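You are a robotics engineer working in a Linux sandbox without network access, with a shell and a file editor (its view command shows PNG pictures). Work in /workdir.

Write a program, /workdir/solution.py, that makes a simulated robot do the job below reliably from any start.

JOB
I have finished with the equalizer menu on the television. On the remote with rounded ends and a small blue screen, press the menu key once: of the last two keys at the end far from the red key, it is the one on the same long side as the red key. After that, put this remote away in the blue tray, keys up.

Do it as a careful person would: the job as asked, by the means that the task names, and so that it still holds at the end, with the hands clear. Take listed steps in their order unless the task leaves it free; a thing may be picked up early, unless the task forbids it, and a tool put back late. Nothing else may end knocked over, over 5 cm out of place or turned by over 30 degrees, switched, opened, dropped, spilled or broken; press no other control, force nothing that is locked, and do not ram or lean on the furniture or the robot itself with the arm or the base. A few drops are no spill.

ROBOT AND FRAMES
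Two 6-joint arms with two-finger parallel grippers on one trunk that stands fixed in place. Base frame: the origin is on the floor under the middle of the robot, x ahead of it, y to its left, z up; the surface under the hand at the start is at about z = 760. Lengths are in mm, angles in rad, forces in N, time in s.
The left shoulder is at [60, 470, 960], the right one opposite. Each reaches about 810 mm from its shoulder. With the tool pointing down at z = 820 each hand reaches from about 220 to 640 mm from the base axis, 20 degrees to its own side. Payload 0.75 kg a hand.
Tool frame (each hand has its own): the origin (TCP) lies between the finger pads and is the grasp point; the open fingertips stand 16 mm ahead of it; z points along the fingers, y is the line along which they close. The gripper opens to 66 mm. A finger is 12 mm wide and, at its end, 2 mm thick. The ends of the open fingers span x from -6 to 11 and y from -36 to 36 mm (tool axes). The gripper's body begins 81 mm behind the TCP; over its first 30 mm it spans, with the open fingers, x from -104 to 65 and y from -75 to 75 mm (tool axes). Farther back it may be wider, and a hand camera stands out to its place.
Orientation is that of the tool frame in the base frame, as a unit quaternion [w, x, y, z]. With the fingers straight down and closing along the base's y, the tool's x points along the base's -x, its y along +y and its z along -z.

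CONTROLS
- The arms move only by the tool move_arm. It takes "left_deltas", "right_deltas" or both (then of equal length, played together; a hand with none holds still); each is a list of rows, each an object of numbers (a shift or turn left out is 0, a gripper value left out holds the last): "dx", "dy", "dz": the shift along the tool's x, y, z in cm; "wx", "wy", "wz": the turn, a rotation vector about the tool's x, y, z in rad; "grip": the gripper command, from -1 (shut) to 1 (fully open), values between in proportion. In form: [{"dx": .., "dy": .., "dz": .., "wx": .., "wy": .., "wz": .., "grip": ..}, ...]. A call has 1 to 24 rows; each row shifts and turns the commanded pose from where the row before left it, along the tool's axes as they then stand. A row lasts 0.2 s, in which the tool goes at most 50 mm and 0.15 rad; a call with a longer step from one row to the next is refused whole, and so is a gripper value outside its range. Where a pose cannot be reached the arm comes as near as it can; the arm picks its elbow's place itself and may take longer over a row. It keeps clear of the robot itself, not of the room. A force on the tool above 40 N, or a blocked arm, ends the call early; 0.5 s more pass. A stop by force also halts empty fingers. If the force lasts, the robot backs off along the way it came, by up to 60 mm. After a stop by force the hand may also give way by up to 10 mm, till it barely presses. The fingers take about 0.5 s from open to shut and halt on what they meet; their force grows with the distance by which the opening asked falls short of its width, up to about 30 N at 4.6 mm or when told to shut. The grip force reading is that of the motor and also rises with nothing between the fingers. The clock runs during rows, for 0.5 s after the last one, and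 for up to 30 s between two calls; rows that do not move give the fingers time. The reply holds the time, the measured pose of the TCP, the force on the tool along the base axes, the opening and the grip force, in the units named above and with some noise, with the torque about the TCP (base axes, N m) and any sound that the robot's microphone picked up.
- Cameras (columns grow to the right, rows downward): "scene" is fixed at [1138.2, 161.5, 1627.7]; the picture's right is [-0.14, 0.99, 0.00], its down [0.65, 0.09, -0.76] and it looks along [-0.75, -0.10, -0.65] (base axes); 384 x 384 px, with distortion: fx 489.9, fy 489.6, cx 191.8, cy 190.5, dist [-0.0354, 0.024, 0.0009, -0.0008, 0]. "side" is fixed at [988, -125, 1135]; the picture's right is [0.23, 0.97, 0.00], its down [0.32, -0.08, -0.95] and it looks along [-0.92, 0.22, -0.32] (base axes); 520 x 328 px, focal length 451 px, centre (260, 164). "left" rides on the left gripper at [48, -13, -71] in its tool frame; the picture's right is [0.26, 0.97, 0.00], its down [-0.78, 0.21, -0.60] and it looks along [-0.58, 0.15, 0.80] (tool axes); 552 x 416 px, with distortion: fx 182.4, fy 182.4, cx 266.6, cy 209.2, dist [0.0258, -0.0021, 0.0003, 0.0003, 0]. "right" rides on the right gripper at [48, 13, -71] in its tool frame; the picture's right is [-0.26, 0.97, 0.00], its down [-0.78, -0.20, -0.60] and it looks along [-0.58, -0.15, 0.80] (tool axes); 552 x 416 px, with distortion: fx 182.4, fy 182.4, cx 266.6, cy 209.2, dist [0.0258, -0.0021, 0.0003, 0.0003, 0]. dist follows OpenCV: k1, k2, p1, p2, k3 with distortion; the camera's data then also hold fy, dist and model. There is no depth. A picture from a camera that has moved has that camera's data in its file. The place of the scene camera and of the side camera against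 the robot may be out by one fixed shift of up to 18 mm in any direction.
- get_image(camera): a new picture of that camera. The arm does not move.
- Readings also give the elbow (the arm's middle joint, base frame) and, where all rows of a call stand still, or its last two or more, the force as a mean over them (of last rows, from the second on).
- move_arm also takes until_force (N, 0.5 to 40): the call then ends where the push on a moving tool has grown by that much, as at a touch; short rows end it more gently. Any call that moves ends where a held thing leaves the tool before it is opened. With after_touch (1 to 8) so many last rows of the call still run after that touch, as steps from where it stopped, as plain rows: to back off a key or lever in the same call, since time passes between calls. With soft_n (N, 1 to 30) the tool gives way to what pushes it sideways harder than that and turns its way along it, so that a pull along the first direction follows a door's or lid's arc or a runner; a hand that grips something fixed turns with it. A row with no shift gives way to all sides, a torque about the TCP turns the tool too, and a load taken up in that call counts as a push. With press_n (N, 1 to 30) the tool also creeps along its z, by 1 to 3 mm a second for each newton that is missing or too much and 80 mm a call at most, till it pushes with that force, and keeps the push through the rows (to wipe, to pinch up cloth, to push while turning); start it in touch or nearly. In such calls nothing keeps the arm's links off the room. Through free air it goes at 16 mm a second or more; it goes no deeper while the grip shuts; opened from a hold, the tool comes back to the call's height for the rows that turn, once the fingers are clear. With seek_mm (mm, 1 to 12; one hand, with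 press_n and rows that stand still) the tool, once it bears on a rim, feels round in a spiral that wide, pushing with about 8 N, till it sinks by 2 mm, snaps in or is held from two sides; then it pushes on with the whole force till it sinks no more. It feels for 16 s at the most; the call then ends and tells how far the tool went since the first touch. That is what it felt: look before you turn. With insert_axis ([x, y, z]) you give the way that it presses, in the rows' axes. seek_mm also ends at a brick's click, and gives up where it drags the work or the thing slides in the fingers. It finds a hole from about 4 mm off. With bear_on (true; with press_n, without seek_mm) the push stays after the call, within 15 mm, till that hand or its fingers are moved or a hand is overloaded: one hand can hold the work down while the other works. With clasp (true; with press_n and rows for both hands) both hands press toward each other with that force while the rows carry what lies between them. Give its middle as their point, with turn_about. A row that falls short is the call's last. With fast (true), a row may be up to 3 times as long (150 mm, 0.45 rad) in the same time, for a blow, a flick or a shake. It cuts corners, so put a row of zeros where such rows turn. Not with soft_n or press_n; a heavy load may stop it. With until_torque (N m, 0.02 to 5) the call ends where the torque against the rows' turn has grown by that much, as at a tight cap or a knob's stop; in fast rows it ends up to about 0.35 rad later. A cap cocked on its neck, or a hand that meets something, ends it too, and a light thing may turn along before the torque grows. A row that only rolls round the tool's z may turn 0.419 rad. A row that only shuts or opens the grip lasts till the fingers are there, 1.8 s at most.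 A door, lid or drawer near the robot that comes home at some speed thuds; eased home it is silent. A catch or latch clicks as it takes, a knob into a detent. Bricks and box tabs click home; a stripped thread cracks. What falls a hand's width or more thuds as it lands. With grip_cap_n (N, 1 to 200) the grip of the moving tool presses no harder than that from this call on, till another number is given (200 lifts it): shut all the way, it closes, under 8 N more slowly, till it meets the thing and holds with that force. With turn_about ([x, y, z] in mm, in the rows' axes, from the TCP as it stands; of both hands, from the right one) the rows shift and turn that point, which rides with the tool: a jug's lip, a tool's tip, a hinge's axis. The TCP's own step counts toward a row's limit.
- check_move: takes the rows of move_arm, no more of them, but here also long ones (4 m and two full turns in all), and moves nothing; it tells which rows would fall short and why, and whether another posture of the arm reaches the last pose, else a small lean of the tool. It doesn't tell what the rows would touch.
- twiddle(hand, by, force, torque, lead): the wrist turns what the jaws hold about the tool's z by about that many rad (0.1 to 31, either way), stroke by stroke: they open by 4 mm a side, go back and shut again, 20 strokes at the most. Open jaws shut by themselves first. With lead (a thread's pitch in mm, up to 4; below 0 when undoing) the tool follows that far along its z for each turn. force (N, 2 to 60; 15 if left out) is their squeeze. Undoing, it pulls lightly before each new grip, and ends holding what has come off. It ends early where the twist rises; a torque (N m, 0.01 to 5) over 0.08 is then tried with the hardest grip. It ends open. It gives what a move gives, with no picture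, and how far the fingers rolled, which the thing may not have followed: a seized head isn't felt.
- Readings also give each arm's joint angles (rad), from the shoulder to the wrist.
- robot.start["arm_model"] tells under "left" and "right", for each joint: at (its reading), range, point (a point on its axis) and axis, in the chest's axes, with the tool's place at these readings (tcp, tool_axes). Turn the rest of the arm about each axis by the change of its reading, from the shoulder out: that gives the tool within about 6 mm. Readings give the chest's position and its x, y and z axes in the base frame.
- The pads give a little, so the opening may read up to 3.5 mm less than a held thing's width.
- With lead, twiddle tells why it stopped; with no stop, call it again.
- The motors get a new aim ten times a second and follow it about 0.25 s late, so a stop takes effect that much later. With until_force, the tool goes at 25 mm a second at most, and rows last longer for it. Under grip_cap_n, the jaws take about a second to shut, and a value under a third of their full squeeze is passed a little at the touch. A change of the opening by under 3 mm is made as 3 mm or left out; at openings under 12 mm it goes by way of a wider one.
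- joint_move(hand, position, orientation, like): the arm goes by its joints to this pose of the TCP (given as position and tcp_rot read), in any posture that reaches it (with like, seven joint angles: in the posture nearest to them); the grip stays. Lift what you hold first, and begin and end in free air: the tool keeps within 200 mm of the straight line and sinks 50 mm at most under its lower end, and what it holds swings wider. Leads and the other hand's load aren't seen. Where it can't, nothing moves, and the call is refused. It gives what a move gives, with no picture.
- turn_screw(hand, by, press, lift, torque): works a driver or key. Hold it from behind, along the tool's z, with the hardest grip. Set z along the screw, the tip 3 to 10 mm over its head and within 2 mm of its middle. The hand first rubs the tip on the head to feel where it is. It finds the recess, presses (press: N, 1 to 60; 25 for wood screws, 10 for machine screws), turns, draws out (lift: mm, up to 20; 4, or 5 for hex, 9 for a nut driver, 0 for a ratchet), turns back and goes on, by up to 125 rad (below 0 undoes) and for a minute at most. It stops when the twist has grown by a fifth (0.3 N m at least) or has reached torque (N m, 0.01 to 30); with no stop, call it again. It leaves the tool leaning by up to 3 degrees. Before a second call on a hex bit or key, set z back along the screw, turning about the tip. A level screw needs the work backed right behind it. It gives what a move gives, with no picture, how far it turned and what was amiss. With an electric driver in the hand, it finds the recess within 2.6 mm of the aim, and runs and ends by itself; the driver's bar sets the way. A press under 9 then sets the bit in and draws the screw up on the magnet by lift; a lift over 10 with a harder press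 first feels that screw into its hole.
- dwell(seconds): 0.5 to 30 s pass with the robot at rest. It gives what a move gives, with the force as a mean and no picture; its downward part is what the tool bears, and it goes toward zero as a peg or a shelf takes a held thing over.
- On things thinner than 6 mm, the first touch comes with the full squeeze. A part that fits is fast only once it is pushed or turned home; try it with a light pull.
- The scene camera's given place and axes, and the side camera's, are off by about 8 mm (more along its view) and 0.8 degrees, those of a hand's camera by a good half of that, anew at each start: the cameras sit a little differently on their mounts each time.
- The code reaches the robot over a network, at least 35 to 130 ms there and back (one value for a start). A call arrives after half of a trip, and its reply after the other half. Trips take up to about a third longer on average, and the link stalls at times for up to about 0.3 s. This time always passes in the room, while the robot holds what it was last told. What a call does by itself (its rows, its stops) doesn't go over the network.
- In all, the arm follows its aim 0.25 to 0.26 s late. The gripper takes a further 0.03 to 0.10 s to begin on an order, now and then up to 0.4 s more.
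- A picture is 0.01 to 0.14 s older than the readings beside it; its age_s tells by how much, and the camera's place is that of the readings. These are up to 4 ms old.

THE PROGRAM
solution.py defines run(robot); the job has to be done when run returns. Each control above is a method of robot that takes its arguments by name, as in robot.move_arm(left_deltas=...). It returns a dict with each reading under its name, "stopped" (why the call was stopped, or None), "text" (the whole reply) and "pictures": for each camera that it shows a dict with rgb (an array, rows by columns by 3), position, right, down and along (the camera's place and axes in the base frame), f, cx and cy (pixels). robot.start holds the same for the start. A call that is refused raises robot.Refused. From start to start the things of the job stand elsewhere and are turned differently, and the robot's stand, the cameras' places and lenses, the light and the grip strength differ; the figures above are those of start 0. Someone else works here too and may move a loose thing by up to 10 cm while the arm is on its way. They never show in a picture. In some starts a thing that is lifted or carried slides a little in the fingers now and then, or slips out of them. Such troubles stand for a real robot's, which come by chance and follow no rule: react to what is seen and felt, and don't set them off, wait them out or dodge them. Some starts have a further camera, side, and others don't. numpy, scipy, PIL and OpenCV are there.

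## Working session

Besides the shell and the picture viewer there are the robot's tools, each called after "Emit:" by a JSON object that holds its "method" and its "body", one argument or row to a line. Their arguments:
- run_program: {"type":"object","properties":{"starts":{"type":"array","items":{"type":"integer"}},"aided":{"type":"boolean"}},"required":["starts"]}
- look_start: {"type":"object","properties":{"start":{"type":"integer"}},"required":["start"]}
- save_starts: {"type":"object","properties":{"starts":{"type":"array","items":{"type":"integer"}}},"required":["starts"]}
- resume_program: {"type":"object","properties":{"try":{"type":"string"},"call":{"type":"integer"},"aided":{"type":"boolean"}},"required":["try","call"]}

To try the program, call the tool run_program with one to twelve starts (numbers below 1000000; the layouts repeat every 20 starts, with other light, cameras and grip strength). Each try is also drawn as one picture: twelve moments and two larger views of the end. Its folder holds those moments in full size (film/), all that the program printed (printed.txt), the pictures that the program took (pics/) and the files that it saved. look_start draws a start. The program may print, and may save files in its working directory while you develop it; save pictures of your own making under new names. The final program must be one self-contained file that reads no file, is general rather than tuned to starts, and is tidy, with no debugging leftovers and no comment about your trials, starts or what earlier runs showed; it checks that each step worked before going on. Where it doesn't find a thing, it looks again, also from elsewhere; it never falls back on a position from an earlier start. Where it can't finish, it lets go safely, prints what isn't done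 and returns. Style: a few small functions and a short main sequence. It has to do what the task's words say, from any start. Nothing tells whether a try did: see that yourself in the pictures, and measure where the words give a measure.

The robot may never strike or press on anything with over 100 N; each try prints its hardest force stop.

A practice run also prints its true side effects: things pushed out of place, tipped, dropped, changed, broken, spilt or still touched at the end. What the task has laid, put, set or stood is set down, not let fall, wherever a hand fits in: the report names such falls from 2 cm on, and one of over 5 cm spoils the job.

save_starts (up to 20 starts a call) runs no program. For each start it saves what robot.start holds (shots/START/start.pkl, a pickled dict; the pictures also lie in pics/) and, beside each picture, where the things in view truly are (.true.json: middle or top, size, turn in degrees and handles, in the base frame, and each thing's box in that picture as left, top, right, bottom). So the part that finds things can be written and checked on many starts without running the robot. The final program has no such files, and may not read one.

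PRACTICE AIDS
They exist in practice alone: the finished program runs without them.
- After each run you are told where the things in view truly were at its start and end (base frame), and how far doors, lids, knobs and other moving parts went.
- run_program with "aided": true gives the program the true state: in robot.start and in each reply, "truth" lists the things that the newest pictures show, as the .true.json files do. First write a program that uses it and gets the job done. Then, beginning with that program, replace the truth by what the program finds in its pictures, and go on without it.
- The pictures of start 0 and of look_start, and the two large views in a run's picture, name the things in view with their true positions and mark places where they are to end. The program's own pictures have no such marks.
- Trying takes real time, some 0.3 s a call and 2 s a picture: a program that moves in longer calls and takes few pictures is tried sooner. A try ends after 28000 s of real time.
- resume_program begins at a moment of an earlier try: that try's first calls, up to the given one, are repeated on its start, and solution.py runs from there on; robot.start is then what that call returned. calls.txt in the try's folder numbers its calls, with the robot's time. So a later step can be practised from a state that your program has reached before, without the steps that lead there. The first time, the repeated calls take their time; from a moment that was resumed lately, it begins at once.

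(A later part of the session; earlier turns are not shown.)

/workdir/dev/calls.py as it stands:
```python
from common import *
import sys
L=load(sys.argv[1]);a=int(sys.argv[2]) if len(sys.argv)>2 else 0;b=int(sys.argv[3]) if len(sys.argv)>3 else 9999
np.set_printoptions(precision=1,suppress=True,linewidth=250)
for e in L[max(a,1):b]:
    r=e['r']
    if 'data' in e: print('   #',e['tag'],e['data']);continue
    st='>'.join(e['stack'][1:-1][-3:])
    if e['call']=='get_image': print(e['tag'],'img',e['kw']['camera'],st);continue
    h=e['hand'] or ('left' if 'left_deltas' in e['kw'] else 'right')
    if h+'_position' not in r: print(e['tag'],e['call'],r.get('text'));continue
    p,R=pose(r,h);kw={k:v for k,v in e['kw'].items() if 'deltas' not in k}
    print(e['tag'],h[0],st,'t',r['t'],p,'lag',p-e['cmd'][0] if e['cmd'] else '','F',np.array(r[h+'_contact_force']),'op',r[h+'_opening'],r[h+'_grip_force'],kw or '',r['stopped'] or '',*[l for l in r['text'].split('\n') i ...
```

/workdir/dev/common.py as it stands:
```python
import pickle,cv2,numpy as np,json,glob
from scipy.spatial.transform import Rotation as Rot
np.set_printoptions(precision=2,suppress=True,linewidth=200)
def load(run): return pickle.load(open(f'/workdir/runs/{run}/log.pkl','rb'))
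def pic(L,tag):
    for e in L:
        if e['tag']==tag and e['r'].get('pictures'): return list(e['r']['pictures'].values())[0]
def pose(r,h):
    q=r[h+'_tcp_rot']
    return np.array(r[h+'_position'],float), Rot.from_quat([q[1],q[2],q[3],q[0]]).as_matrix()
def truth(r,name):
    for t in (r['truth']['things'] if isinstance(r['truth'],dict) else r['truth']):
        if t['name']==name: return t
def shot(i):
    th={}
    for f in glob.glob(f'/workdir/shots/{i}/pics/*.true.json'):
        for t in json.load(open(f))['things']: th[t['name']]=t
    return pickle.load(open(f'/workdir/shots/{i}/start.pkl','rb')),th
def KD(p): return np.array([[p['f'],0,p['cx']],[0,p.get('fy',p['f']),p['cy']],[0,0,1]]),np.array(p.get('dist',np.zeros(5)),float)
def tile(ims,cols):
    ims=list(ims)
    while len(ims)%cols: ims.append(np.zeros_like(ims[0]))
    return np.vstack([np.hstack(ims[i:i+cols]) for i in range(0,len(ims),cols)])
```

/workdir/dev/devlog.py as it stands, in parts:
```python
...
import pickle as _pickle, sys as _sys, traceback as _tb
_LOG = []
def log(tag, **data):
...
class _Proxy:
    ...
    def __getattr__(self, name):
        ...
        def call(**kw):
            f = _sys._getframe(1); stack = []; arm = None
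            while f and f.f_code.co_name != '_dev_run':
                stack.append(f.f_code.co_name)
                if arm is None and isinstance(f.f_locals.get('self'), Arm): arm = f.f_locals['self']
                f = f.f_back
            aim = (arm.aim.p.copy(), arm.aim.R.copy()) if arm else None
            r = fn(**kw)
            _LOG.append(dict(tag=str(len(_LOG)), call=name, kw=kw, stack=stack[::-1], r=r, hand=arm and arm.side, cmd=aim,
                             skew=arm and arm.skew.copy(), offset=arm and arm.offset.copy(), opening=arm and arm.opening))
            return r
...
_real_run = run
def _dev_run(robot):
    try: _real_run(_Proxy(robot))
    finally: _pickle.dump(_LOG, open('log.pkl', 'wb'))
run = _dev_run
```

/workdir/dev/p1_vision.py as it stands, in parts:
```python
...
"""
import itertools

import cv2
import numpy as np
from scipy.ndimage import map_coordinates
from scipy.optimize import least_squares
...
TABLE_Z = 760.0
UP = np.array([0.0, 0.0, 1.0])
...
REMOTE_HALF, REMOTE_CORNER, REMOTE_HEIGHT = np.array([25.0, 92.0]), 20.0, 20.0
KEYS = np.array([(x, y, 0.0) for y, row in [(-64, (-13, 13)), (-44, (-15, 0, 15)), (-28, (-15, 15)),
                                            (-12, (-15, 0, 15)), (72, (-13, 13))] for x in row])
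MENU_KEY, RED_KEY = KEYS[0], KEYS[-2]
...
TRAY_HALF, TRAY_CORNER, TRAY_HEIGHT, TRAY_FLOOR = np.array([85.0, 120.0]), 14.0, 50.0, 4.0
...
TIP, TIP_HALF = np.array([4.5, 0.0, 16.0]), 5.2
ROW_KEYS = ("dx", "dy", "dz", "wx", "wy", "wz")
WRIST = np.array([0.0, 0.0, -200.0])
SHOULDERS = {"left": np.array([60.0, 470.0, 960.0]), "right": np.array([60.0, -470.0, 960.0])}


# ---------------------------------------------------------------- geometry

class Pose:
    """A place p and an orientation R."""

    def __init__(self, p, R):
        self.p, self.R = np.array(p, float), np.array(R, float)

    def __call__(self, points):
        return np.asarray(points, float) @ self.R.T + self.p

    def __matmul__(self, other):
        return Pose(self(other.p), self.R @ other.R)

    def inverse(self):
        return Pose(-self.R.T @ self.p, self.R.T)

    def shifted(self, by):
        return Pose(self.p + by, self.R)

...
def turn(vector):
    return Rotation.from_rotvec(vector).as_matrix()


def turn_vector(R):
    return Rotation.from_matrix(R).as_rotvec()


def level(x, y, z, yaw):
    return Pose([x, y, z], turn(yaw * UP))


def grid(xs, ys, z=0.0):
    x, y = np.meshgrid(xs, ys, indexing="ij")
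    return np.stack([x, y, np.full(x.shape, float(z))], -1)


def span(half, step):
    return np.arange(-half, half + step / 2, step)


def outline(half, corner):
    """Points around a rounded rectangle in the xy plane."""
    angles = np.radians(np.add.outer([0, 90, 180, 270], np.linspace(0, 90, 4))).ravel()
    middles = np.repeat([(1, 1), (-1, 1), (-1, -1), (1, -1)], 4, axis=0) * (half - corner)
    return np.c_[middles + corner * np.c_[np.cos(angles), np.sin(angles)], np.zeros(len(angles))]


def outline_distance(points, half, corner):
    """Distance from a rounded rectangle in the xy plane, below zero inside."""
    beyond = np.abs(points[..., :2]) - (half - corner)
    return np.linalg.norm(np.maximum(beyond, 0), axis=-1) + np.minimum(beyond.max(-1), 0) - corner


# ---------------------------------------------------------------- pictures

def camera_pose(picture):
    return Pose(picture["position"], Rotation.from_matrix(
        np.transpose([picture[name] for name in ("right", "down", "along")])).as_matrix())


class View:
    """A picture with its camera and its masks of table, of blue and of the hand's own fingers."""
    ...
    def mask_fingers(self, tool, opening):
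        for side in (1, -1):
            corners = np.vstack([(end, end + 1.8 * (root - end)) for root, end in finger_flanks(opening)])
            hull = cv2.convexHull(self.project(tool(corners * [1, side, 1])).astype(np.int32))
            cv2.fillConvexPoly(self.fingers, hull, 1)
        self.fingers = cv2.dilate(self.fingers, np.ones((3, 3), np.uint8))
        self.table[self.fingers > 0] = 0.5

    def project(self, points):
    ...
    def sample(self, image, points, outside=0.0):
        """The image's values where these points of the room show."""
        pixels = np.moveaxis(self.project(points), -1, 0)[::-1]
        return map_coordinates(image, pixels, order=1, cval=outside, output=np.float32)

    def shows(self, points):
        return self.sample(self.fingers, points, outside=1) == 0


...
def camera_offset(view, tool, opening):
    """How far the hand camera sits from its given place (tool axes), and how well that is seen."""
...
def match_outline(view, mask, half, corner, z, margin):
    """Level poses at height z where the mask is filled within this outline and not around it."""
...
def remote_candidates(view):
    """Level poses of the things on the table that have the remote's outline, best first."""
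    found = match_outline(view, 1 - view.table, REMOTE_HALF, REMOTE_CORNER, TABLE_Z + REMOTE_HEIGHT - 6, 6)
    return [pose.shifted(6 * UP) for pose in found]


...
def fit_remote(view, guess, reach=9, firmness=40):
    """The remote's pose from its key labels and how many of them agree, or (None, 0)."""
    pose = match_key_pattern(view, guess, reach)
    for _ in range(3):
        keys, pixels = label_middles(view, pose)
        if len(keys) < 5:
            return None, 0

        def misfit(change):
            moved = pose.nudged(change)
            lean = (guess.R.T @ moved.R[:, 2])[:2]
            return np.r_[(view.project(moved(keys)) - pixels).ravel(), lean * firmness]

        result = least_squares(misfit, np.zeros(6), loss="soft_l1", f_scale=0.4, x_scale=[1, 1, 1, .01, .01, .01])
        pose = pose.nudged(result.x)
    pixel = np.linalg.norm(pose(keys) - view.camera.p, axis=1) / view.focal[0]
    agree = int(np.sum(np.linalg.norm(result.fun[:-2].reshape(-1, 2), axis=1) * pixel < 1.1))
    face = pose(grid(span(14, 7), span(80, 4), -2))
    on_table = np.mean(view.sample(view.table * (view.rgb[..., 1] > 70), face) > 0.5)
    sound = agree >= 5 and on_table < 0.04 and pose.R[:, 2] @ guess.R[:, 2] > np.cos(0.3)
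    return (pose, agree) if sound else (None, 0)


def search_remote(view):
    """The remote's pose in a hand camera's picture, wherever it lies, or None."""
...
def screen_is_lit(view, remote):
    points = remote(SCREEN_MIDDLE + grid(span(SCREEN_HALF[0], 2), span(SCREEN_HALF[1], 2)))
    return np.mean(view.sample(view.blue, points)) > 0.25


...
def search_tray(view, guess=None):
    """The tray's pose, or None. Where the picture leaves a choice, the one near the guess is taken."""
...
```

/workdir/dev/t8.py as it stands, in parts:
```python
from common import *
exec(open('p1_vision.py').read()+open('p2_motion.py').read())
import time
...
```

```bash
cd /workdir/dev; cat > p2_motion.py <<'E'


# ---------------------------------------------------------------- arms

class Trouble(Exception):
    """A step of the job did not work."""


def hand_pose(point, heading, lean=0.0, toward=None):
    """Fingers down at the point, the camera's side toward the heading, the wrist leaning that way or another."""
    toward = heading if toward is None else toward
    return Pose(point, turn(lean * turn(toward * UP)[:, 1]) @ turn(heading * UP) @ np.diag([1.0, -1.0, -1.0]))


def backed_off(hand, by):
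    return hand.shifted(-by * hand.R[:, 2])


def lies_flat(remote):
    return remote.tilt < 0.15 and remote.p[2] < TABLE_Z + REMOTE_HEIGHT + 17


class Arm:
    """One arm with its camera.

    The aim is the commanded pose, which the soft joints trail. The skew turns the tool as it is
    read into the tool as it is, and the offset does the same for the camera's place on the hand.
    """

    def __init__(self, robot, side):
        self.robot, self.side, self.shoulder = robot, side, SHOULDERS[side]
        self.skew, self.offset, self.offset_quality = np.eye(3), np.zeros(3), -np.inf
        self.note(robot.start)
        self.aim, self.picked_at = self.reading, None
        self.mount = self.reading.inverse() @ camera_pose(robot.start["pictures"][side])

    @property
    def tool(self):
        return Pose(self.reading.p, self.skew @ self.reading.R)

    @property
    def holding(self):
        return abs(self.opening - 2 * REMOTE_HALF[0]) < 8

    def note(self, reply):
        w, *xyz = reply[self.side + "_tcp_rot"]
        self.reading = Pose(reply[self.side + "_position"], Rotation.from_quat([*xyz, w]).as_matrix())
        self.opening, self.reply = reply[self.side + "_opening"], reply

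    def look(self):
        picture = self.robot.get_image(camera=self.side)["pictures"][self.side]
        self.reading = camera_pose(picture) @ self.mount.inverse()
        if self.offset_quality < 0.9 and self.opening > 64:
            offset, quality = camera_offset(View(picture), self.reading, self.opening)
            if quality > self.offset_quality:
                self.offset, self.offset_quality = offset, quality
        self.view = View(picture, self.tool @ self.mount.shifted(self.offset))
        self.view.mask_fingers(self.tool, self.opening)
        return self.view

    def see_remote(self, guess=None):
        """The remote's pose in a new picture, or None. Where it lies flat, its lean corrects the skew."""
        view = self.look()
        remote = guess and fit_remote(view, guess)[0] or search_remote(view)
        if remote and lies_flat(remote):
            correction = turn(np.cross(remote.R[:, 2], UP))
            about_tool = Pose(self.reading.p - correction @ self.reading.p, correction)
            self.skew, view.camera, remote = correction @ self.skew, about_tool @ view.camera, about_tool @ remote
        return remote

    def homeward(self, hand):
        return bearing(self.shoulder - hand(WRIST))

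    def roll(self, hand):
        return wrapped(bearing(hand.R[:, 0]) - self.homeward(hand))

    def reaches(self, hand):
        wrists = [backed_off(hand, gap)(WRIST) for gap in (0, HOVER)]
        return np.linalg.norm(wrists - self.shoulder, axis=1).max() < REACH and abs(self.roll(hand)) < MOST_ROLL

    def rows(self, goal, step):
        """Rows that take the aim to the goal, turning the way that the wrist can roll."""
        start, end = self.aim, Pose(goal.p, self.skew.T @ goal.R)
        swing = self.roll(end) - self.roll(start) + wrapped(self.homeward(end) - self.homeward(start))
        rest = turn_vector(turn(-swing * UP) @ end.R @ start.R.T)
        count = int(max(np.linalg.norm(end.p - start.p) / step, (abs(swing) + np.linalg.norm(rest)) / 0.13)) + 1
        rows = []
        for share in np.arange(1, count + 1) / count:
            pose = Pose(start.p + share * (end.p - start.p), turn(share * swing * UP) @ turn(share * rest) @ start.R)
            local, self.aim = self.aim.inverse() @ pose, pose
            rows.append(dict(zip(ROW_KEYS, np.r_[local.p / 10, turn_vector(local.R)].tolist())))
        return rows

    def shift_rows(self, by, step):
        return self.rows(Pose(self.aim.p + by, self.skew @ self.aim.R), step)

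    def call(self, rows, **options):
        self.note(self.robot.move_arm(**{self.side + "_deltas": rows}, **options))
        return self.reply["stopped"]

    def play(self, rows):
        for first in range(0, len(rows), 24):
            if self.call(rows[first:first + 24]):
                self.aim = self.reading
                raise Trouble(self.reply["stopped"])

    def move(self, goal, step=35):
        self.play(self.rows(goal, step))

    def shift(self, by, step=35):
        self.play(self.shift_rows(by, step))

    def grip(self, value):
        self.call([{"grip": value}])

    def feel(self, by, force):
        """Goes that way until the tool meets something, and tells whether it did."""
        start = self.aim.p
        met = self.call(self.shift_rows(by, 4), until_force=force)
        if met:
            self.aim = Pose(start + by * ((self.reading.p - start) @ by) / (by @ by), self.aim.R)
        return bool(met)

    def tap(self, gap, force):
        """Pushes on what lies that far ahead and backs off at once."""
        line, touch = unit(gap), self.reading.p + gap
        rows = self.shift_rows(gap + 8 * line, 4)
        short = (self.aim.p - touch) @ line
        self.call(rows + self.shift_rows(-48 * line, 49), until_force=force, after_touch=1)
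        if "touch" in self.reply["text"]:
            self.aim = self.aim.shifted(-short * line)

    def rise(self):
        """Backs off along the fingers until they are above everything that stands near."""
        back = -self.tool.R[:, 2]
        if self.aim.p[2] < CLEAR_Z - 1:
            self.shift(back * (CLEAR_Z - self.aim.p[2]) / back[2])

    def travel(self, goal):
        self.rise()
        self.move(goal)

    def overlook(self, spot):
        """Takes the open hand high above the spot, or as near as it easily gets."""
        x = np.clip(spot[0], 280, 430)
        room = np.sqrt(470 ** 2 - (x - self.shoulder[0]) ** 2)
        goal = hand_pose([x, np.clip(spot[1], self.shoulder[1] - room, self.shoulder[1] + room), 1000], np.pi)
        if np.linalg.norm(goal.p - self.aim.p) > 1:
            self.travel(goal)
        if self.opening < 64:
            self.grip(1.0)

    def park(self):
        self.overlook([330, 0.7 * self.shoulder[1]])
E
cat > p3_job.py <<'E'


# ---------------------------------------------------------------- finding

def take_turn(arms, arm):
    for other in arms:
        if other is not arm:
            other.park()


def nearest_first(arms, point):
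    return sorted(arms, key=lambda arm: np.linalg.norm(arm.shoulder - point))


def scene_view(arms):
    return View(arms[0].robot.get_image(camera="scene")["pictures"]["scene"])


def lookouts(arms, spots):
    """Takes a hand above each spot in turn, and then all over the table."""
    for spot in [*spots, *SURVEY]:
        arm = nearest_first(arms, spot)[0]
        take_turn(arms, arm)
        arm.overlook(spot)
        yield arm


def find_remote(arms):
    """The remote's pose and the arm whose camera shows it."""
    for arm in sorted(arms, key=lambda arm: arm.tool.p[2]):
        if remote := arm.see_remote():
            return remote, arm
    for arm in lookouts(arms, [guess.p for guess in remote_candidates(scene_view(arms))]):
        if remote := arm.see_remote():
            return remote, arm
    raise Trouble("the remote is nowhere to be seen with its keys up")


def find_tray(arms):
    """Roughly where the tray stands."""
    if tray := search_tray(scene_view(arms)):
        return tray
    for arm in lookouts(arms, []):
        if tray := search_tray(arm.look()):
            return tray
    raise Trouble("the blue tray is nowhere to be seen")


def lies_in_tray(remote, view):
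    around = remote(outline(REMOTE_HALF + 8, REMOTE_CORNER + 8) - (REMOTE_HEIGHT - 10) * UP)
    return lies_flat(remote) and view.sample(view.blue, around).sum() > 4 * view.sample(view.table, around).sum() + 4


# ---------------------------------------------------------------- planning
# A stance is the hand's pose in the remote's frame.

def press_stance(arms, remote):
    """The arm and the most upright stance with the shut fingertips on the menu key and the other keys in view."""
    key = remote(MENU_KEY)
    for lean, arm, heading in itertools.product(np.radians([0, 8, 16, 24, 32]), nearest_first(arms, key),
                                                np.radians([45, 90, 0])):
        hand = hand_pose(MENU_KEY, heading, lean, bearing(arm.shoulder - key) - remote.yaw)
        lowest = TIP - [TIP_HALF * np.clip(5 * hand.R[2, 0], -0.7, 0.7), 0, 0]
        stance = hand.shifted(-hand.R @ lowest)
        if arm.reaches(remote @ stance):
            return arm, stance
    raise Trouble("the menu key is out of reach")


def grip_stance(end, lean, along):
    """The fingers on the long sides, leaning toward one end and gripping that far along toward it."""
    hand = hand_pose([0, end * along, TIP_CLEARANCE - REMOTE_HEIGHT + TIP_HALF * np.sin(lean)], end * np.pi / 2, lean)
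    return hand.shifted(-hand.R @ TIP)


def grips(arms, remote, choices):
    """The arms and stances that reach the remote, in the order of the choices of lean and offset."""
    for (lean, along), arm in itertools.product(choices, arms):
        stances = [grip_stance(end, np.radians(lean), along) for end in (1, -1)]
        for stance in sorted(stances, key=lambda stance: abs(arm.roll(remote @ stance))):
            if arm.reaches(remote @ stance):
                yield arm, stance


def place_in_tray(arm, stance, remote, tray):
    """The pose in the middle of the tray to which the arm can bring the remote with the least turn, or None."""
    places = [tray @ level(0, 0, TRAY_FLOOR + REMOTE_HEIGHT, yaw) for yaw in (0, np.pi)]
    places.sort(key=lambda place: abs(wrapped(place.yaw - remote.yaw)))
    return next((place for place in places if arm.reaches(place @ stance)), None)


def room_around(blocked, points):
    """A function that gives the gap between the blocked points and the gripped remote at given places."""
    step = points[1, 0, 0] - points[0, 0, 0]
    patches, _ = label(blocked)
    room = step * distance_transform_edt(~blocked | (np.bincount(patches.ravel())[patches] * step ** 2 < 200))
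    spine = np.outer(span(REMOTE_HALF[1] - 24, 17), [0, 1, 0])
    girth = np.where(np.abs(spine[:, 1]) < 1, REMOTE_HALF[0] + 20, REMOTE_HALF[0] + 2)

    def gap(middles, yaw):
        cells = (middles[:, None] + spine @ turn(yaw * UP).T - points[0, 0])[..., :2] / step
        return (map_coordinates(room, cells.transpose(2, 0, 1), order=1) - girth).min(1)

    return gap


def handover_place(giver, stance, taker, remote):
    """A bare place on the table, in the giver's view and reach, where the taker reaches the remote with ease."""
    view, points = giver.view, grid(np.arange(100, 700, 3.0), span(450, 3.0), TABLE_Z)
    others = outline_distance(remote.inverse()(points), REMOTE_HALF, REMOTE_CORNER) > 16
    gap_to_things = room_around((view.sample(view.table, points) < 0.6) & others, points)
    gap_to_tray = room_around((view.sample(view.blue, points) > 0.5) & others, points)
    middles = grid(np.arange(200, 520, 8.0), span(240, 8.0), remote.p[2]).reshape(-1, 3)
    least_gap = min(gap_to_tray(remote.p[None], remote.yaw)[0] - 2, 12)
    best = (np.inf, None)
    for swing in np.radians(span(90, 7.5)):
        yaw = remote.yaw + swing

        def stretch(arm, stance):
            return np.linalg.norm(middles + turn(yaw * UP) @ stance(WRIST) - arm.shoulder, axis=1)

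        far = np.min([stretch(taker, grip_stance(end, np.radians(14), 0)) for end in (1, -1)], axis=0)
        gap = gap_to_things(middles, yaw)
        cost = (np.maximum(far, REACH - 30) - 2 * np.minimum(gap, 25)
                + 0.05 * np.linalg.norm(middles - remote.p, axis=1) + 10 * abs(swing))
        allowed = (gap > 5) & (stretch(giver, stance) < REACH - 5)
        for share in (0.2, 0.4, 0.6, 0.8):
            allowed &= gap_to_tray(remote.p + share * (middles - remote.p), remote.yaw + share * swing) > least_gap
        index = np.where(allowed, cost, np.inf).argmin()
        place = level(*middles[index], yaw)
        if allowed[index] and cost[index] < best[0] and abs(giver.roll(place @ stance)) < MOST_ROLL:
            best = (cost[index], place)
    if best[1] is None:
        raise Trouble("there is no bare place where both arms reach the remote")
    return best[1]


# ---------------------------------------------------------------- steps

def hover(arms, arm, remote, stance):
    """Brings the open hand above its stance and returns the remote's pose as seen from there."""
    take_turn(arms, arm)
    arm.travel(backed_off(remote @ stance, HOVER))
    if arm.opening < 64:
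        arm.grip(1.0)
    seen = arm.see_remote(remote)
    if not seen or not arm.reaches(seen @ stance, spare=15):
        raise Trouble("the remote is no longer where it was")
    return seen


def close_in(arm, remote, stance, gaps):
    """Lowers the hand to each gap short of its stance, looking each time, and returns the remote's pose.

    It only ever goes down, so that the joints' friction holds it back by the same amount throughout.
    """
    arm.move(backed_off(remote @ stance, 65))
    for gap in [*gaps, None]:
        seen = arm.see_remote(remote)
        if not seen or np.linalg.norm(seen.p - remote.p) > 15:
            raise Trouble("the remote is no longer where it was")
        remote = seen
        if gap is not None:
            arm.shift(backed_off(remote @ stance, gap).p - arm.tool.p)
    if np.linalg.norm(((remote @ stance).inverse() @ arm.tool).p[:2]) > 3.5:
        raise Trouble("the hand did not line up with the remote")
    return remote


def press_menu_key(arms):
    remote, _ = find_remote(arms)
    arm, stance = press_stance(arms, remote)
    remote = hover(arms, arm, remote, stance)
    arm.grip(-1.0)
    remote = close_in(arm, remote, stance, (45, 30, 19, 10))
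    was_lit = screen_is_lit(arm.view, remote)
    arm.tap((remote @ stance).p - arm.tool.p, PRESS_FORCE)
    if "click" in arm.reply["text"]:
        return True
    remote = arm.see_remote(remote) or remote
    if was_lit or not screen_is_lit(arm.view, remote):
        raise Trouble("the menu key did not click and the screen did not light up")
    return True


def pick_up(arms, arm, remote, stance, height):
    remote = close_in(arm, hover(arms, arm, remote, stance), stance, (45, 28))
    arm.shift((remote @ stance).p - arm.tool.p, 15)
    arm.grip(-1.0)
    if not arm.holding:
        raise Trouble("the fingers did not close on the remote")
    arm.picked_at = remote @ stance
    arm.move(arm.picked_at.shifted((height + SAG) * UP), 20)


def stance_now(arm, stance):
    """The stance as it is now, since the remote may slide in the fingers."""
    remote, _ = fit_remote(arm.look(), arm.tool @ stance.inverse(), reach=18, firmness=15)
    if not arm.holding:
        raise Trouble("the remote slipped out of the fingers")
    return remote.inverse() @ arm.tool if remote else stance


def set_down(arm, hand):
    """Lowers the held remote until it rests, with the hand at this pose, and lets go."""
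    arm.move(hand.shifted(12 * UP), 15)
    for _ in range(3):
        arm.feel((hand.p[2] - 8 - arm.tool.p[2]) * UP, TOUCH_FORCE)
        if arm.tool.p[2] < hand.p[2] + 7:
            arm.grip(1.0)
            return arm.rise()
    raise Trouble("something is under the remote")


def carry_to_tray(arms, arm, remote, stance, tray):
    pick_up(arms, arm, remote, stance, OVER_RIM)
    for _ in range(4):
        place = place_in_tray(arm, stance, arm.tool @ stance.inverse(), tray)
        if not place:
            break
        arm.move((place @ stance).shifted((OVER_RIM + SAG - TRAY_FLOOR) * UP), 25)
        stance, expected = stance_now(arm, stance), tray
        tray = search_tray(arm.view, expected)
        if tray and np.linalg.norm(tray.p - expected.p) < 15:
            return set_down(arm, place_in_tray(arm, stance, place, tray) @ stance)
        tray = tray or search_tray(scene_view(arms)) or expected
    raise Trouble("the tray is not under the hand")


def hand_over(arms, giver, taker, remote):
    """Moves the remote low over the table to where the taker reaches it."""
    take_turn(arms, giver)
    giver.overlook([(remote.p[0] + 2 * 330) / 3, 0])
    remote = giver.see_remote(remote) or remote
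    for _, stance in grips([giver], remote, TRAY_GRIPS + FAR_GRIPS):
        place = handover_place(giver, stance, taker, remote)
        pick_up(arms, giver, remote, stance, OVER_TABLE)
        giver.move((place @ stance).shifted((OVER_TABLE + SAG) * UP), 20)
        return set_down(giver, place @ stance_now(giver, stance))
    raise Trouble("the remote is out of reach")


def put_away(arms):
    """Tells whether the remote lies in the tray; if it does not, takes it there or a part of the way."""
    remote, arm = find_remote(arms)
    if lies_in_tray(remote, arm.view):
        return True
    tray = find_tray(arms)
    for arm, stance in grips(arms, remote, TRAY_GRIPS):
        if place_in_tray(arm, stance, remote, tray):
            return carry_to_tray(arms, arm, remote, stance, tray)
    for giver, _ in grips(arms, remote, TRAY_GRIPS + FAR_GRIPS):
        return hand_over(arms, giver, nearest_first(arms, tray.p)[0], remote)
    raise Trouble("the remote is out of reach")


def let_go(arm):
    """Puts what the hand holds back where it came from, and takes the open hand up."""
    if arm.holding:
        above = arm.picked_at.shifted((OVER_RIM + SAG) * UP)
        arm.shift(max(above.p[2] - arm.aim.p[2], 0) * UP)
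        arm.move(above, 25)
        arm.move(arm.picked_at.shifted(30 * UP), 15)
        arm.feel(-45 * UP, TOUCH_FORCE)
    if arm.opening > 10:
        arm.grip(1.0)
    arm.rise()
    arm.grip(1.0)


def persist(step, arms, tries):
    """Repeats the step until it tells that it is done."""
    for _ in range(tries):
        try:
            if step(arms):
                return True
        except Trouble as trouble:
            print("Trying again:", trouble)
            for arm in arms:
                with contextlib.suppress(Trouble):
                    let_go(arm)
    return False


def run(robot):
    arms = [Arm(robot, side) for side in SHOULDERS]
    if not persist(press_menu_key, arms, 6):
        print("Not done: the menu key is not pressed and the remote is not put away.")
    elif not persist(put_away, arms, 12):
        print("Not done: the menu key is pressed, but the remote does not lie in the tray.")
    else:
        print("Done: the menu key is pressed once and the remote lies in the tray.")
    for arm in arms:
        with contextlib.suppress(Trouble):
            arm.rise()
E
python3 - <<'E'
s=open('p1_vision.py').read()
s=s.replace('import itertools\n','import contextlib\nimport itertools\n')
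s=s.replace('from scipy.ndimage import map_coordinates','from scipy.ndimage import distance_transform_edt, label, map_coordinates')
a=s.index('ROW_KEYS =');b=s.index('# ------')
s=s[:a]+'''WRIST = np.array([0.0, 0.0, -200.0])
ROW_KEYS = ("dx", "dy", "dz", "wx", "wy", "wz")

SHOULDERS = {"left": np.array([60.0, 470.0, 960.0]), "right": np.array([60.0, -470.0, 960.0])}
REACH, MOST_ROLL = 558.0, 2.6       # shoulder to wrist, and the wrist's roll either way
SAG = 20.0                          # how far the tool stays under its aim after going up
HOVER, CLEAR_Z = 110.0, 920.0
OVER_TABLE, OVER_RIM, TIP_CLEARANCE = 15.0, TRAY_HEIGHT + 18, 3.0
PRESS_FORCE, TOUCH_FORCE = 7.0, 5.0

# Grips as (lean in degrees, offset from the middle): those that fit into the tray, and those that reach farther.
TRAY_GRIPS = [(0, 0), (7, 0), (14, 0), (20, 0), (20, 12)]
FAR_GRIPS = [(26, 12), (32, 20), (38, 35)]
SURVEY = [(x, y, TABLE_Z) for y in (-100, 100, -330, 330) for x in (310, 430)]


'''+s[b:]
s=s.replace('''def level(''','''def unit(vector):
    return vector / np.linalg.norm(vector)


def bearing(vector):
    return np.arctan2(vector[1], vector[0])


def wrapped(angle):
    return (angle + np.pi) % (2 * np.pi) - np.pi


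def level(''')
s=s.replace("match_outline(view, 1 - view.table, REMOTE_HALF","match_outline(view, 1 - view.table - view.blue, REMOTE_HALF")
s=s.replace("        self.table[self.fingers > 0] = 0.5\n","        self.table[self.fingers > 0], self.blue[self.fingers > 0] = 0.5, 0.0\n")
s=s.replace("    sound = agree >= 5 and","    in_view = view.shows(pose(KEYS)).sum()\n    sound = agree >= max(5, 0.6 * in_view) and")
open('p1_vision.py','w').write(s)
s=open('p2_motion.py').read()
s=s.replace("def reaches(self, hand):","def reaches(self, hand, spare=0):").replace("        return np.linalg.norm(wrists - self.shoulder, axis=1).max() < REACH and abs(self.roll(hand)) < MOST_ROLL","        stretch = np.linalg.norm(wrists - self.shoulder, axis=1).max()\n        return stretch < REACH + spare and abs(self.roll(hand)) < MOST_ROLL + spare / 60")
open('p2_motion.py','w').write(s)
s=open('devlog.py').read()
s=s.replace('''    try: _real_run(_Proxy(robot))
''','''    try:
        proxy = _Proxy(robot); _real_run(proxy)
        if _TV:
            arm = _ARMS['right']; arm.travel(hand_pose([380, -260, 1040], np.pi + 0.15, 0.6)); proxy.get_image(camera='right')
''').replace("_LOG = []","_LOG = []; _ARMS = {}; _TV = True").replace("            aim = (arm","            if arm: _ARMS[arm.side] = arm\n            aim = (arm")
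open('devlog.py','w').write(s)
E
cat > build.sh <<'E'
#!/bin/sh
cd /workdir/dev
if [ "$1" = final ]; then cat p1_vision.py p2_motion.py p3_job.py > ../solution.py; else cat p1_vision.py p2_motion.py p3_job.py devlog.py > ../solution.py; fi
python3 -m py_compile ../solution.py && rm -rf ../__pycache__ && wc -l ../solution.py
E
chmod +x build.sh; ./build.sh
```

```text
860 ../solution.py
```

Emit:
{"method": "run_program", "body": {
  "starts": [0,6]
}}

```text
start 0: the program ran to its end; ended at 85 s after 84 calls; force stops 0; side effects: none; picture: runs/008_start0/film.png
truly, at the start (base frame, mm): universal remote menu key middle [391.0, -126.0, 779.0], slid to -0.0 (shut 0.0, open 1.0); universal remote middle [418.0, -67.0, 769.0], turned -13.0 degrees; blue parts tray top [380.0, 180.0, 764.0], turned 0.0 degrees; parts tray middle [380.0, 180.0, 785.0], turned 0.0 degrees; universal remote power key middle [422.0, 6.0, 779.0], slid to -0.0 (shut 0.0, open 1.0); universal remote source key middle [447.0, 0.0, 779.0], slid to -0.0 (shut 0.0, open 1.0); universal remote aspect key middle [401.0, -75.0, 779.0], slid to -0.0 (shut 0.0, open 1.0); universal remote up key middle [415.0, -79.0, 779.0], slid to -0.0 (shut 0.0, open 1.0); universal remote quieter key middle [393.0, -106.0, 779.0], slid to -0.0 (shut 0.0, open 1.0); universal remote left key middle [397.0, -91.0, 779.0], slid to -0.0 (shut 0.0, open 1.0); universal remote mute key middle [416.0, -132.0, 779.0], slid to -0.0 (shut 0.0, open 1.0); universal remote down key middle [408.0, -110.0, 779.0], slid to -0.0 (shut 0.0, open 1.0); universal remote av key middle [430.0, -82.0, 779.0], slid to -0.0 (shut 0.0, open 1.0); universal remote louder key middle [422.0, -113.0, 779.0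], slid to -0.0 (shut 0.0, open 1.0); universal remote right key middle [426.0, -98.0, 779.0], slid to -0.0 (shut 0.0, open 1.0); television plug middle [629.0, 76.0, 857.0], turned -78.0 degrees
truly, at the end (base frame, mm): universal remote menu key middle [373.0, 119.0, 783.0], slid to -0.0 (shut 0.0, open 1.0); universal remote middle [383.0, 183.0, 773.0], turned 2.0 degrees; blue parts tray top [380.0, 180.0, 764.0], turned 0.0 degrees; universal remote power key middle [367.0, 255.0, 783.0], slid to -0.0 (shut 0.0, open 1.0); universal remote source key middle [393.0, 256.0, 783.0], slid to -0.0 (shut 0.0, open 1.0); universal remote up key middle [384.0, 171.0, 783.0], slid to -0.0 (shut 0.0, open 1.0); universal remote aspect key middle [369.0, 171.0, 783.0], slid to -0.0 (shut 0.0, open 1.0); universal remote av key middle [399.0, 172.0, 783.0], slid to -0.0 (shut 0.0, open 1.0); parts tray middle [380.0, 180.0, 785.0], turned 0.0 degrees; universal remote left key middle [370.0, 155.0, 783.0], slid to -0.0 (shut 0.0, open 1.0); universal remote right key middle [400.0, 156.0, 783.0], slid to -0.0 (shut 0.0, open 1.0); universal remote down key middle [385.0, 139.0, 783.0], slid to -0.0 (shut 0.0, open 1.0); universal remote quieter key middle [370.0, 139.0, 783.0], slid to -0.0 (shut 0.0, open 1.0); universal remote louder key middle [400.0, 140.0, 783.0], slid to -0.0 (shut 0.0, open 1.0); universal remote mute key middle [399.0, 120.0, 783.0], slid to -0.0 (shut 0.0, open 1.0); power adapter middle [598.0, 203.0, 811.0], turned -78.0 degrees
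truly, parts that move: universal remote menu key slides from 0 (shut) to 1 (open) mm: -0 at the start, -0 to 1.2 on the way, -0 at the end; universal remote power key slides from 0 (shut) to 1 (open) mm: -0 at the start, -0 to -0 on the way, -0 at the end; universal remote source key slides from 0 (shut) to 1 (open) mm: -0 at the start, -0 to -0 on the way, -0 at the end; universal remote aspect key slides from 0 (shut) to 1 (open) mm: -0 at the start, -0 to -0 on the way, -0 at the end; universal remote up key slides from 0 (shut) to 1 (open) mm: -0 at the start, -0 to -0 on the way, -0 at the end; universal remote quieter key slides from 0 (shut) to 1 (open) mm: -0 at the start, -0 to -0 on the way, -0 at the end; universal remote left key slides from 0 (shut) to 1 (open) mm: -0 at the start, -0 to -0 on the way, -0 at the end; universal remote mute key slides from 0 (shut) to 1 (open) mm: -0 at the start, -0 to -0 on the way, -0 at the end
Trying again: the hand did not line up with the remote
Done: the menu key is pressed once and the remote lies in the tray.

start 6: the program ran to its end; ended at 504 s after 409 calls; force stops 1, the hardest at 40 N; side effects: cart tray was pushed out of place; picture: runs/008_start6/film.png
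truly, at the start (base frame, mm): universal remote menu key middle [323.0, 26.0, 779.0], slid to -0.0 (shut 0.0, open 1.0); universal remote middle [291.0, 83.0, 769.0], turned 40.0 degrees; blue parts tray top [380.0, 380.0, 764.0], turned 0.0 degrees; universal remote quieter key middle [308.0, 40.0, 779.0], slid to -0.0 (shut 0.0, open 1.0); universal remote left key middle [298.0, 52.0, 779.0], slid to -0.0 (shut 0.0, open 1.0); universal remote aspect key middle [287.0, 64.0, 779.0], slid to -0.0 (shut 0.0, open 1.0); universal remote down key middle [320.0, 49.0, 779.0], slid to -0.0 (shut 0.0, open 1.0); universal remote up key middle [299.0, 74.0, 779.0], slid to -0.0 (shut 0.0, open 1.0); universal remote louder key middle [331.0, 59.0, 779.0], slid to -0.0 (shut 0.0, open 1.0); universal remote right key middle [321.0, 71.0, 779.0], slid to -0.0 (shut 0.0, open 1.0); universal remote mute key middle [342.0, 43.0, 779.0], slid to -0.0 (shut 0.0, open 1.0); universal remote av key middle [310.0, 84.0, 779.0], slid to -0.0 (shut 0.0, open 1.0); universal remote power key middle [234.0, 129.0, 779.0], slid to -0.0 (shut 0.0, open 1.0); universal remote source key middle [254.0, 146.0, 779.0], slid to -0.0 (shut 0.0, open 1.0); parts tray middle [380.0, 380.0, 785.0], turned 0.0 degrees; light pen plug middle [486.0, -49.0, 767.0], turned 0.0 degrees
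truly, at the end (base frame, mm): universal remote menu key middle [460.0, 714.0, 783.0], slid to -0.0 (shut 0.0, open 1.0); universal remote middle [444.0, 650.0, 773.0], turned 177.0 degrees; blue parts tray top [421.0, 648.0, 764.0], turned -2.0 degrees; universal remote av key middle [429.0, 663.0, 783.0], slid to -0.0 (shut 0.0, open 1.0); universal remote up key middle [444.0, 662.0, 783.0], slid to -0.0 (shut 0.0, open 1.0); universal remote right key middle [430.0, 679.0, 783.0], slid to -0.0 (shut 0.0, open 1.0); universal remote aspect key middle [459.0, 662.0, 783.0], slid to -0.0 (shut 0.0, open 1.0); universal remote left key middle [460.0, 678.0, 783.0], slid to -0.0 (shut 0.0, open 1.0); universal remote louder key middle [431.0, 695.0, 783.0], slid to -0.0 (shut 0.0, open 1.0); universal remote down key middle [446.0, 694.0, 783.0], slid to -0.0 (shut 0.0, open 1.0); parts tray middle [421.0, 648.0, 785.0], turned -2.0 degrees; universal remote quieter key middle [461.0, 694.0, 783.0], slid to -0.0 (shut 0.0, open 1.0); universal remote mute key middle [434.0, 715.0, 783.0], slid to -0.0 (shut 0.0, open 1.0); universal remote source key middle [427.0, 579.0, 783.0], slid to -0.0 (shut 0.0, open 1.0); power board switch middle [587.0, 578.0, 796.0], turned to 12.0 degrees (shut -12.0, open 12.0); dust brush middle [350.0, 900.0, 778.0], turned -76.0 degrees
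truly, parts that move: universal remote menu key slides from 0 (shut) to 1 (open) mm: -0 at the start, -0 to 1.2 on the way, -0 at the end; universal remote quieter key slides from 0 (shut) to 1 (open) mm: -0 at the start, -0 to -0 on the way, -0 at the end; universal remote left key slides from 0 (shut) to 1 (open) mm: -0 at the start, -0 to -0 on the way, -0 at the end; universal remote aspect key slides from 0 (shut) to 1 (open) mm: -0 at the start, -0 to 0.7 on the way, -0 at the end; universal remote down key slides from 0 (shut) to 1 (open) mm: -0 at the start, -0 to -0 on the way, -0 at the end; universal remote up key slides from 0 (shut) to 1 (open) mm: -0 at the start, -0 to -0 on the way, -0 at the end; universal remote louder key slides from 0 (shut) to 1 (open) mm: -0 at the start, -0 to -0 on the way, -0 at the end; universal remote right key slides from 0 (shut) to 1 (open) mm: -0 at the start, -0 to -0 on the way, -0 at the end
Trying again: the tray is not under the hand
Trying again: stopped in row 5 (left hand): the force on the tool passed its limit at 40 N (the readings are from after the stop); the commanded pose is now the measured one
Trying again: the tray is not under the hand
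Trying again: the tray is not under the hand
Trying again: the tray is not under the hand
Trying again: the tray is not under the hand
Trying again: the tray is not under the hand
Trying again: the tray is not under the hand
Trying again: something is under the remote
Trying again: the tray is not under the hand
Trying again: the tray is not under the hand
Not done: the menu key is pressed, but the remote does not lie in the tray.
```

```bash
cd /workdir/dev; python3 calls.py 008_start6 1 75 | cut -c1-200
```

```text
1 img right press_menu_key>find_remote>see_remote
2 r travel>move>play t 4.0 [ 332.5 -326.1  996. ] lag [ 2.5  2.9 -4. ] F [12.9  6.9  0.8] op 66.0 0.1  
3 l travel>move>play t 7.2 [322.4  20.7 908.3] lag [ 2.5  3.9 -1.4] F [-9.8 17.4 -4.1] op 66.0 0.1  
4 img left press_menu_key>hover>see_remote
5 l persist>press_menu_key>grip t 9.6 [323.3  18.5 907.9] lag [ 3.4  1.7 -1.8] F [-9.9 17.9 -3. ] op 0.0 25.3  
6 l close_in>move>play t 10.6 [332.4  27.6 866.7] lag [1.4 0.3 3.5] F [ 1.4 -2.8  4.9] op 0.0 25.2  
7 img left press_menu_key>close_in>see_remote
8 l close_in>shift>play t 11.7 [329.6  27.3 842. ] lag [3.4 0.9 2.7] F [ 1.8 -3.4  5. ] op 0.0 25.4  
9 img left press_menu_key>close_in>see_remote
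10 l close_in>shift>play t 12.9 [326.8  25.8 828.4] lag [3.9 1.2 3.1] F [ 2.1 -3.   5.1] op 0.0 24.9  
11 img left press_menu_key>close_in>see_remote
12 l close_in>shift>play t 14.1 [325.7  25.1 816.2] lag [3.7 1.6 2.4] F [ 2.3 -2.3  5.7] op 0.0 25.4  
13 img left press_menu_key>close_in>see_remote
14 l close_in>shift>play t 15.2 [326.   24.3 808. ] lag [3.9 1.3 2.2] F [ 2.  -1.4  5.5] op 0.0 25.1  
15 img left press_menu_key>close_in>see_remote
16 l persist>press_menu_key>tap t 17.5 [326.3  23.  795.8] lag [  3.1  -0.8 -40.1] F [-1.7  1.   0.4] op 0.0 25.1 {'until_force': 7.0, 'after_touch': 1} stopped in row 6 (left hand): the force on the 
17 img left put_away>find_remote>see_remote
18 img scene persist>put_away>find_tray
19 l rise>shift>play t 19.8 [324.5  26.4 863.5] lag [  1.2   2.6 -56.5] F [ 0.1  0.8 -7.9] op 0.0 25.1  
20 l travel>move>play t 21.9 [302.2  80.3 842.5] lag [  1.1  -1.4 -48.2] F [  9.8 -15.5  -3.7] op 0.0 25.3  
21 l pick_up>hover>grip t 23.1 [303.   81.6 842.3] lag [  1.9  -0.1 -48.4] F [ 5.1 -8.  -4.3] op 66.0 0.0  
22 img left pick_up>hover>see_remote
23 l close_in>move>play t 24.4 [304.4  80.1 812.7] lag [  5.8  -3.6 -31.5] F [ 1.7 -2.   5.5] op 66.0 0.0  
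24 img left pick_up>close_in>see_remote
25 l close_in>shift>play t 25.6 [294.5  86.1 807. ] lag [  3.7  -0.1 -49.8] F [  8.3 -12.8  -8. ] op 66.0 0.0  
26 img left pick_up>close_in>see_remote
27 l close_in>shift>play t 26.8 [294.4  84.4 810.7] lag [  1.9   2.8 -46.9] F [-2.4  5.1 -4.6] op 66.0 0.0  
28 img left pick_up>close_in>see_remote
29 l pick_up>shift>play t 28.4 [297.3  79.1 792.7] lag [  3.3   0.4 -34.4] F [-5.9 12.3  2.8] op 66.0 0.0  
30 l carry_to_tray>pick_up>grip t 29.9 [297.8  78.6 792.5] lag [  3.8  -0.1 -34.6] F [-6.7 12.3  3.7] op 49.5 32.9  
31 l pick_up>move>play t 31.7 [297.3  85.9 815. ] lag [  0.4   4.  -53.3] F [ -0.1   0.3 -10.4] op 45.1 32.4  
32 l carry_to_tray>move>play t 34.9 [424.  339.4 819.4] lag [ -2.7  -2.8 -47.6] F [ 6.3 -3.1 -6.8] op 45.1 32.9   heard: click
33 img left put_away>carry_to_tray>stance_now
34 img scene persist>put_away>carry_to_tray
35 l carry_to_tray>move>play t 39.3 [517.4 500.5 839. ] lag [  1.5  -6.5 -40.1] F [-15.   -3.1  -0.3] op 45.1 32.8  
36 img left put_away>carry_to_tray>stance_now
37 img scene persist>put_away>carry_to_tray
38 l carry_to_tray>move>play t 41.0 [517.9 501.  838.4] lag [  2.1  -6.1 -40.9] F [-16.1  -2.8  -0.2] op 45.1 33.4  
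39 img left put_away>carry_to_tray>stance_now
40 img scene persist>put_away>carry_to_tray
41 l carry_to_tray>move>play t 42.7 [518.2 501.2 838.5] lag [  2.4  -5.9 -40.8] F [-14.1  -2.1  -0.3] op 45.1 32.8  
42 img left put_away>carry_to_tray>stance_now
43 img scene persist>put_away>carry_to_tray
44 l let_go>shift>play t 44.5 [518.4 501.3 838.5] lag [  2.6  -5.8 -40.8] F [-12.2  -1.4  -0.4] op 45.1 33.2  
45 l let_go>move>play t 49.1 [300.6  82.9 832.1] lag [  3.7   1.  -36.2] F [-8.1 13.2 -1.9] op 44.9 32.9  
46 l let_go>move>play t 50.6 [304.6  75.5 794. ] lag [  7.7  -6.4 -16.3] F [-1.9  3.3 24.3] op 45.1 32.7  
47 l persist>let_go>feel t 51.7 [304.6  75.3 793.9] lag [ 7.7 -6.6 28.6] F [-2.2  5.7 -1.7] op 45.1 32.6 {'until_force': 5.0} stopped in row 2 (left hand): the force on the tool changed by as much as 
48 l persist>let_go>grip t 52.7 [304.7  75.7 794.2] lag [ 7.8 -6.2  0.3] F [-2.6  5.3 -1.2] op 66.0 0.2  
49 l rise>shift>play t 54.2 [297.5  86.2 906.9] lag [  4.    0.4 -13.1] F [-0.4  0.5 -7.9] op 66.0 0.0  
50 l persist>let_go>grip t 55.0 [297.5  86.3 907.6] lag [  4.    0.5 -12.4] F [ 0.3  0.  -7.1] op 66.0 0.0  
51 r persist>let_go>grip t 55.9 [ 331.2 -327.9  997.4] lag [ 1.2  1.1 -2.6] F [-0.2  1.1 -0.1] op 66.0 0.1  
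52 r persist>let_go>grip t 56.7 [ 331.2 -327.9  997.4] lag [ 1.2  1.1 -2.6] F [-1.4 -0.1 -0.5] op 66.0 0.1  
53 img left put_away>find_remote>see_remote
54 img scene persist>put_away>find_tray
55 l travel>move>play t 58.8 [306.5  77.3 894.9] lag [ 1.9 -1.1  5.2] F [-7.4 11.8  0.6] op 66.0 0.1  
56 img left pick_up>hover>see_remote
57 l close_in>move>play t 60.2 [309.4  71.2 854.1] lag [ 5.4 -6.9  8.9] F [ 0.9 -3.2  5.4] op 66.0 0.1  
58 img left pick_up>close_in>see_remote
59 l close_in>shift>play t 61.4 [305.7  76.  825. ] lag [ 8.9 -8.1  8.7] F [ 1.9 -2.   5. ] op 66.0 0.0  
60 img left pick_up>close_in>see_remote
61 l close_in>shift>play t 62.6 [302.   75.6 808.6] lag [ 9.4 -8.9  8.8] F [ 2.8 -1.9  4.9] op 66.0 0.1  
62 img left pick_up>close_in>see_remote
63 l pick_up>shift>play t 63.9 [301.9  74.7 779.7] lag [ 9.5 -9.6  8. ] F [ 0.9 -2.   4.8] op 66.0 0.3  
64 l carry_to_tray>pick_up>grip t 65.5 [302.   74.5 779.3] lag [ 9.6 -9.8  7.6] F [-2.2  4.1  7. ] op 49.5 33.6  
65 l pick_up>move>play t 67.2 [305.1  75.8 852. ] lag [  2.9  -0.  -16.1] F [ -0.8   0.  -10.6] op 49.5 32.7  
66 l carry_to_tray>move>play t 72.4 [510.9 579.4 850.9] lag [  5.1 -10.7 -16.1] F [-14.9  -5.   -1.3] op 49.5 33.1  
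67 img left put_away>carry_to_tray>stance_now
68 l carry_to_tray>move>play t 74.7 [394.9 609.  838.1] lag [  7.8 -10.6 -28.7] F [13.1  5.5 -5.7] op 49.5 33.1  
69 img left put_away>carry_to_tray>stance_now
70 l set_down>move>play t 77.2 [409.2 607.8 807.3] lag [30.7 -4.1 12.8] F [-4.3 -3.2 -0.3] op 49.7 32.6  stopped in row 5 (left hand): the force on the tool passed its limit at 40 N (the readings are 
71 l let_go>shift>play t 78.3 [403.9 604.9 856.2] lag [ -5.3  -2.9 -11.9] F [  0.3  -0.7 -10.6] op 49.5 32.4  
72 l let_go>move>play t 83.3 [303.5  82.7 862.6] lag [ 1.3  6.9 -5.5] F [-7.3 13.6 -2. ] op 49.5 33.3  
73 l let_go>move>play t 84.8 [305.1  77.9 811.7] lag [2.9 2.1 1.6] F [ 1.5 -1.7  8.8] op 49.7 33.3  
74 l persist>let_go>feel t 87.7 [304.9  78.  778.2] lag [ 2.7  2.2 13.1] F [-2.8  4.2 -0.8] op 49.5 32.9 {'until_force': 5.0} stopped in row 11 (left hand): the force on the tool changed by as much as
```

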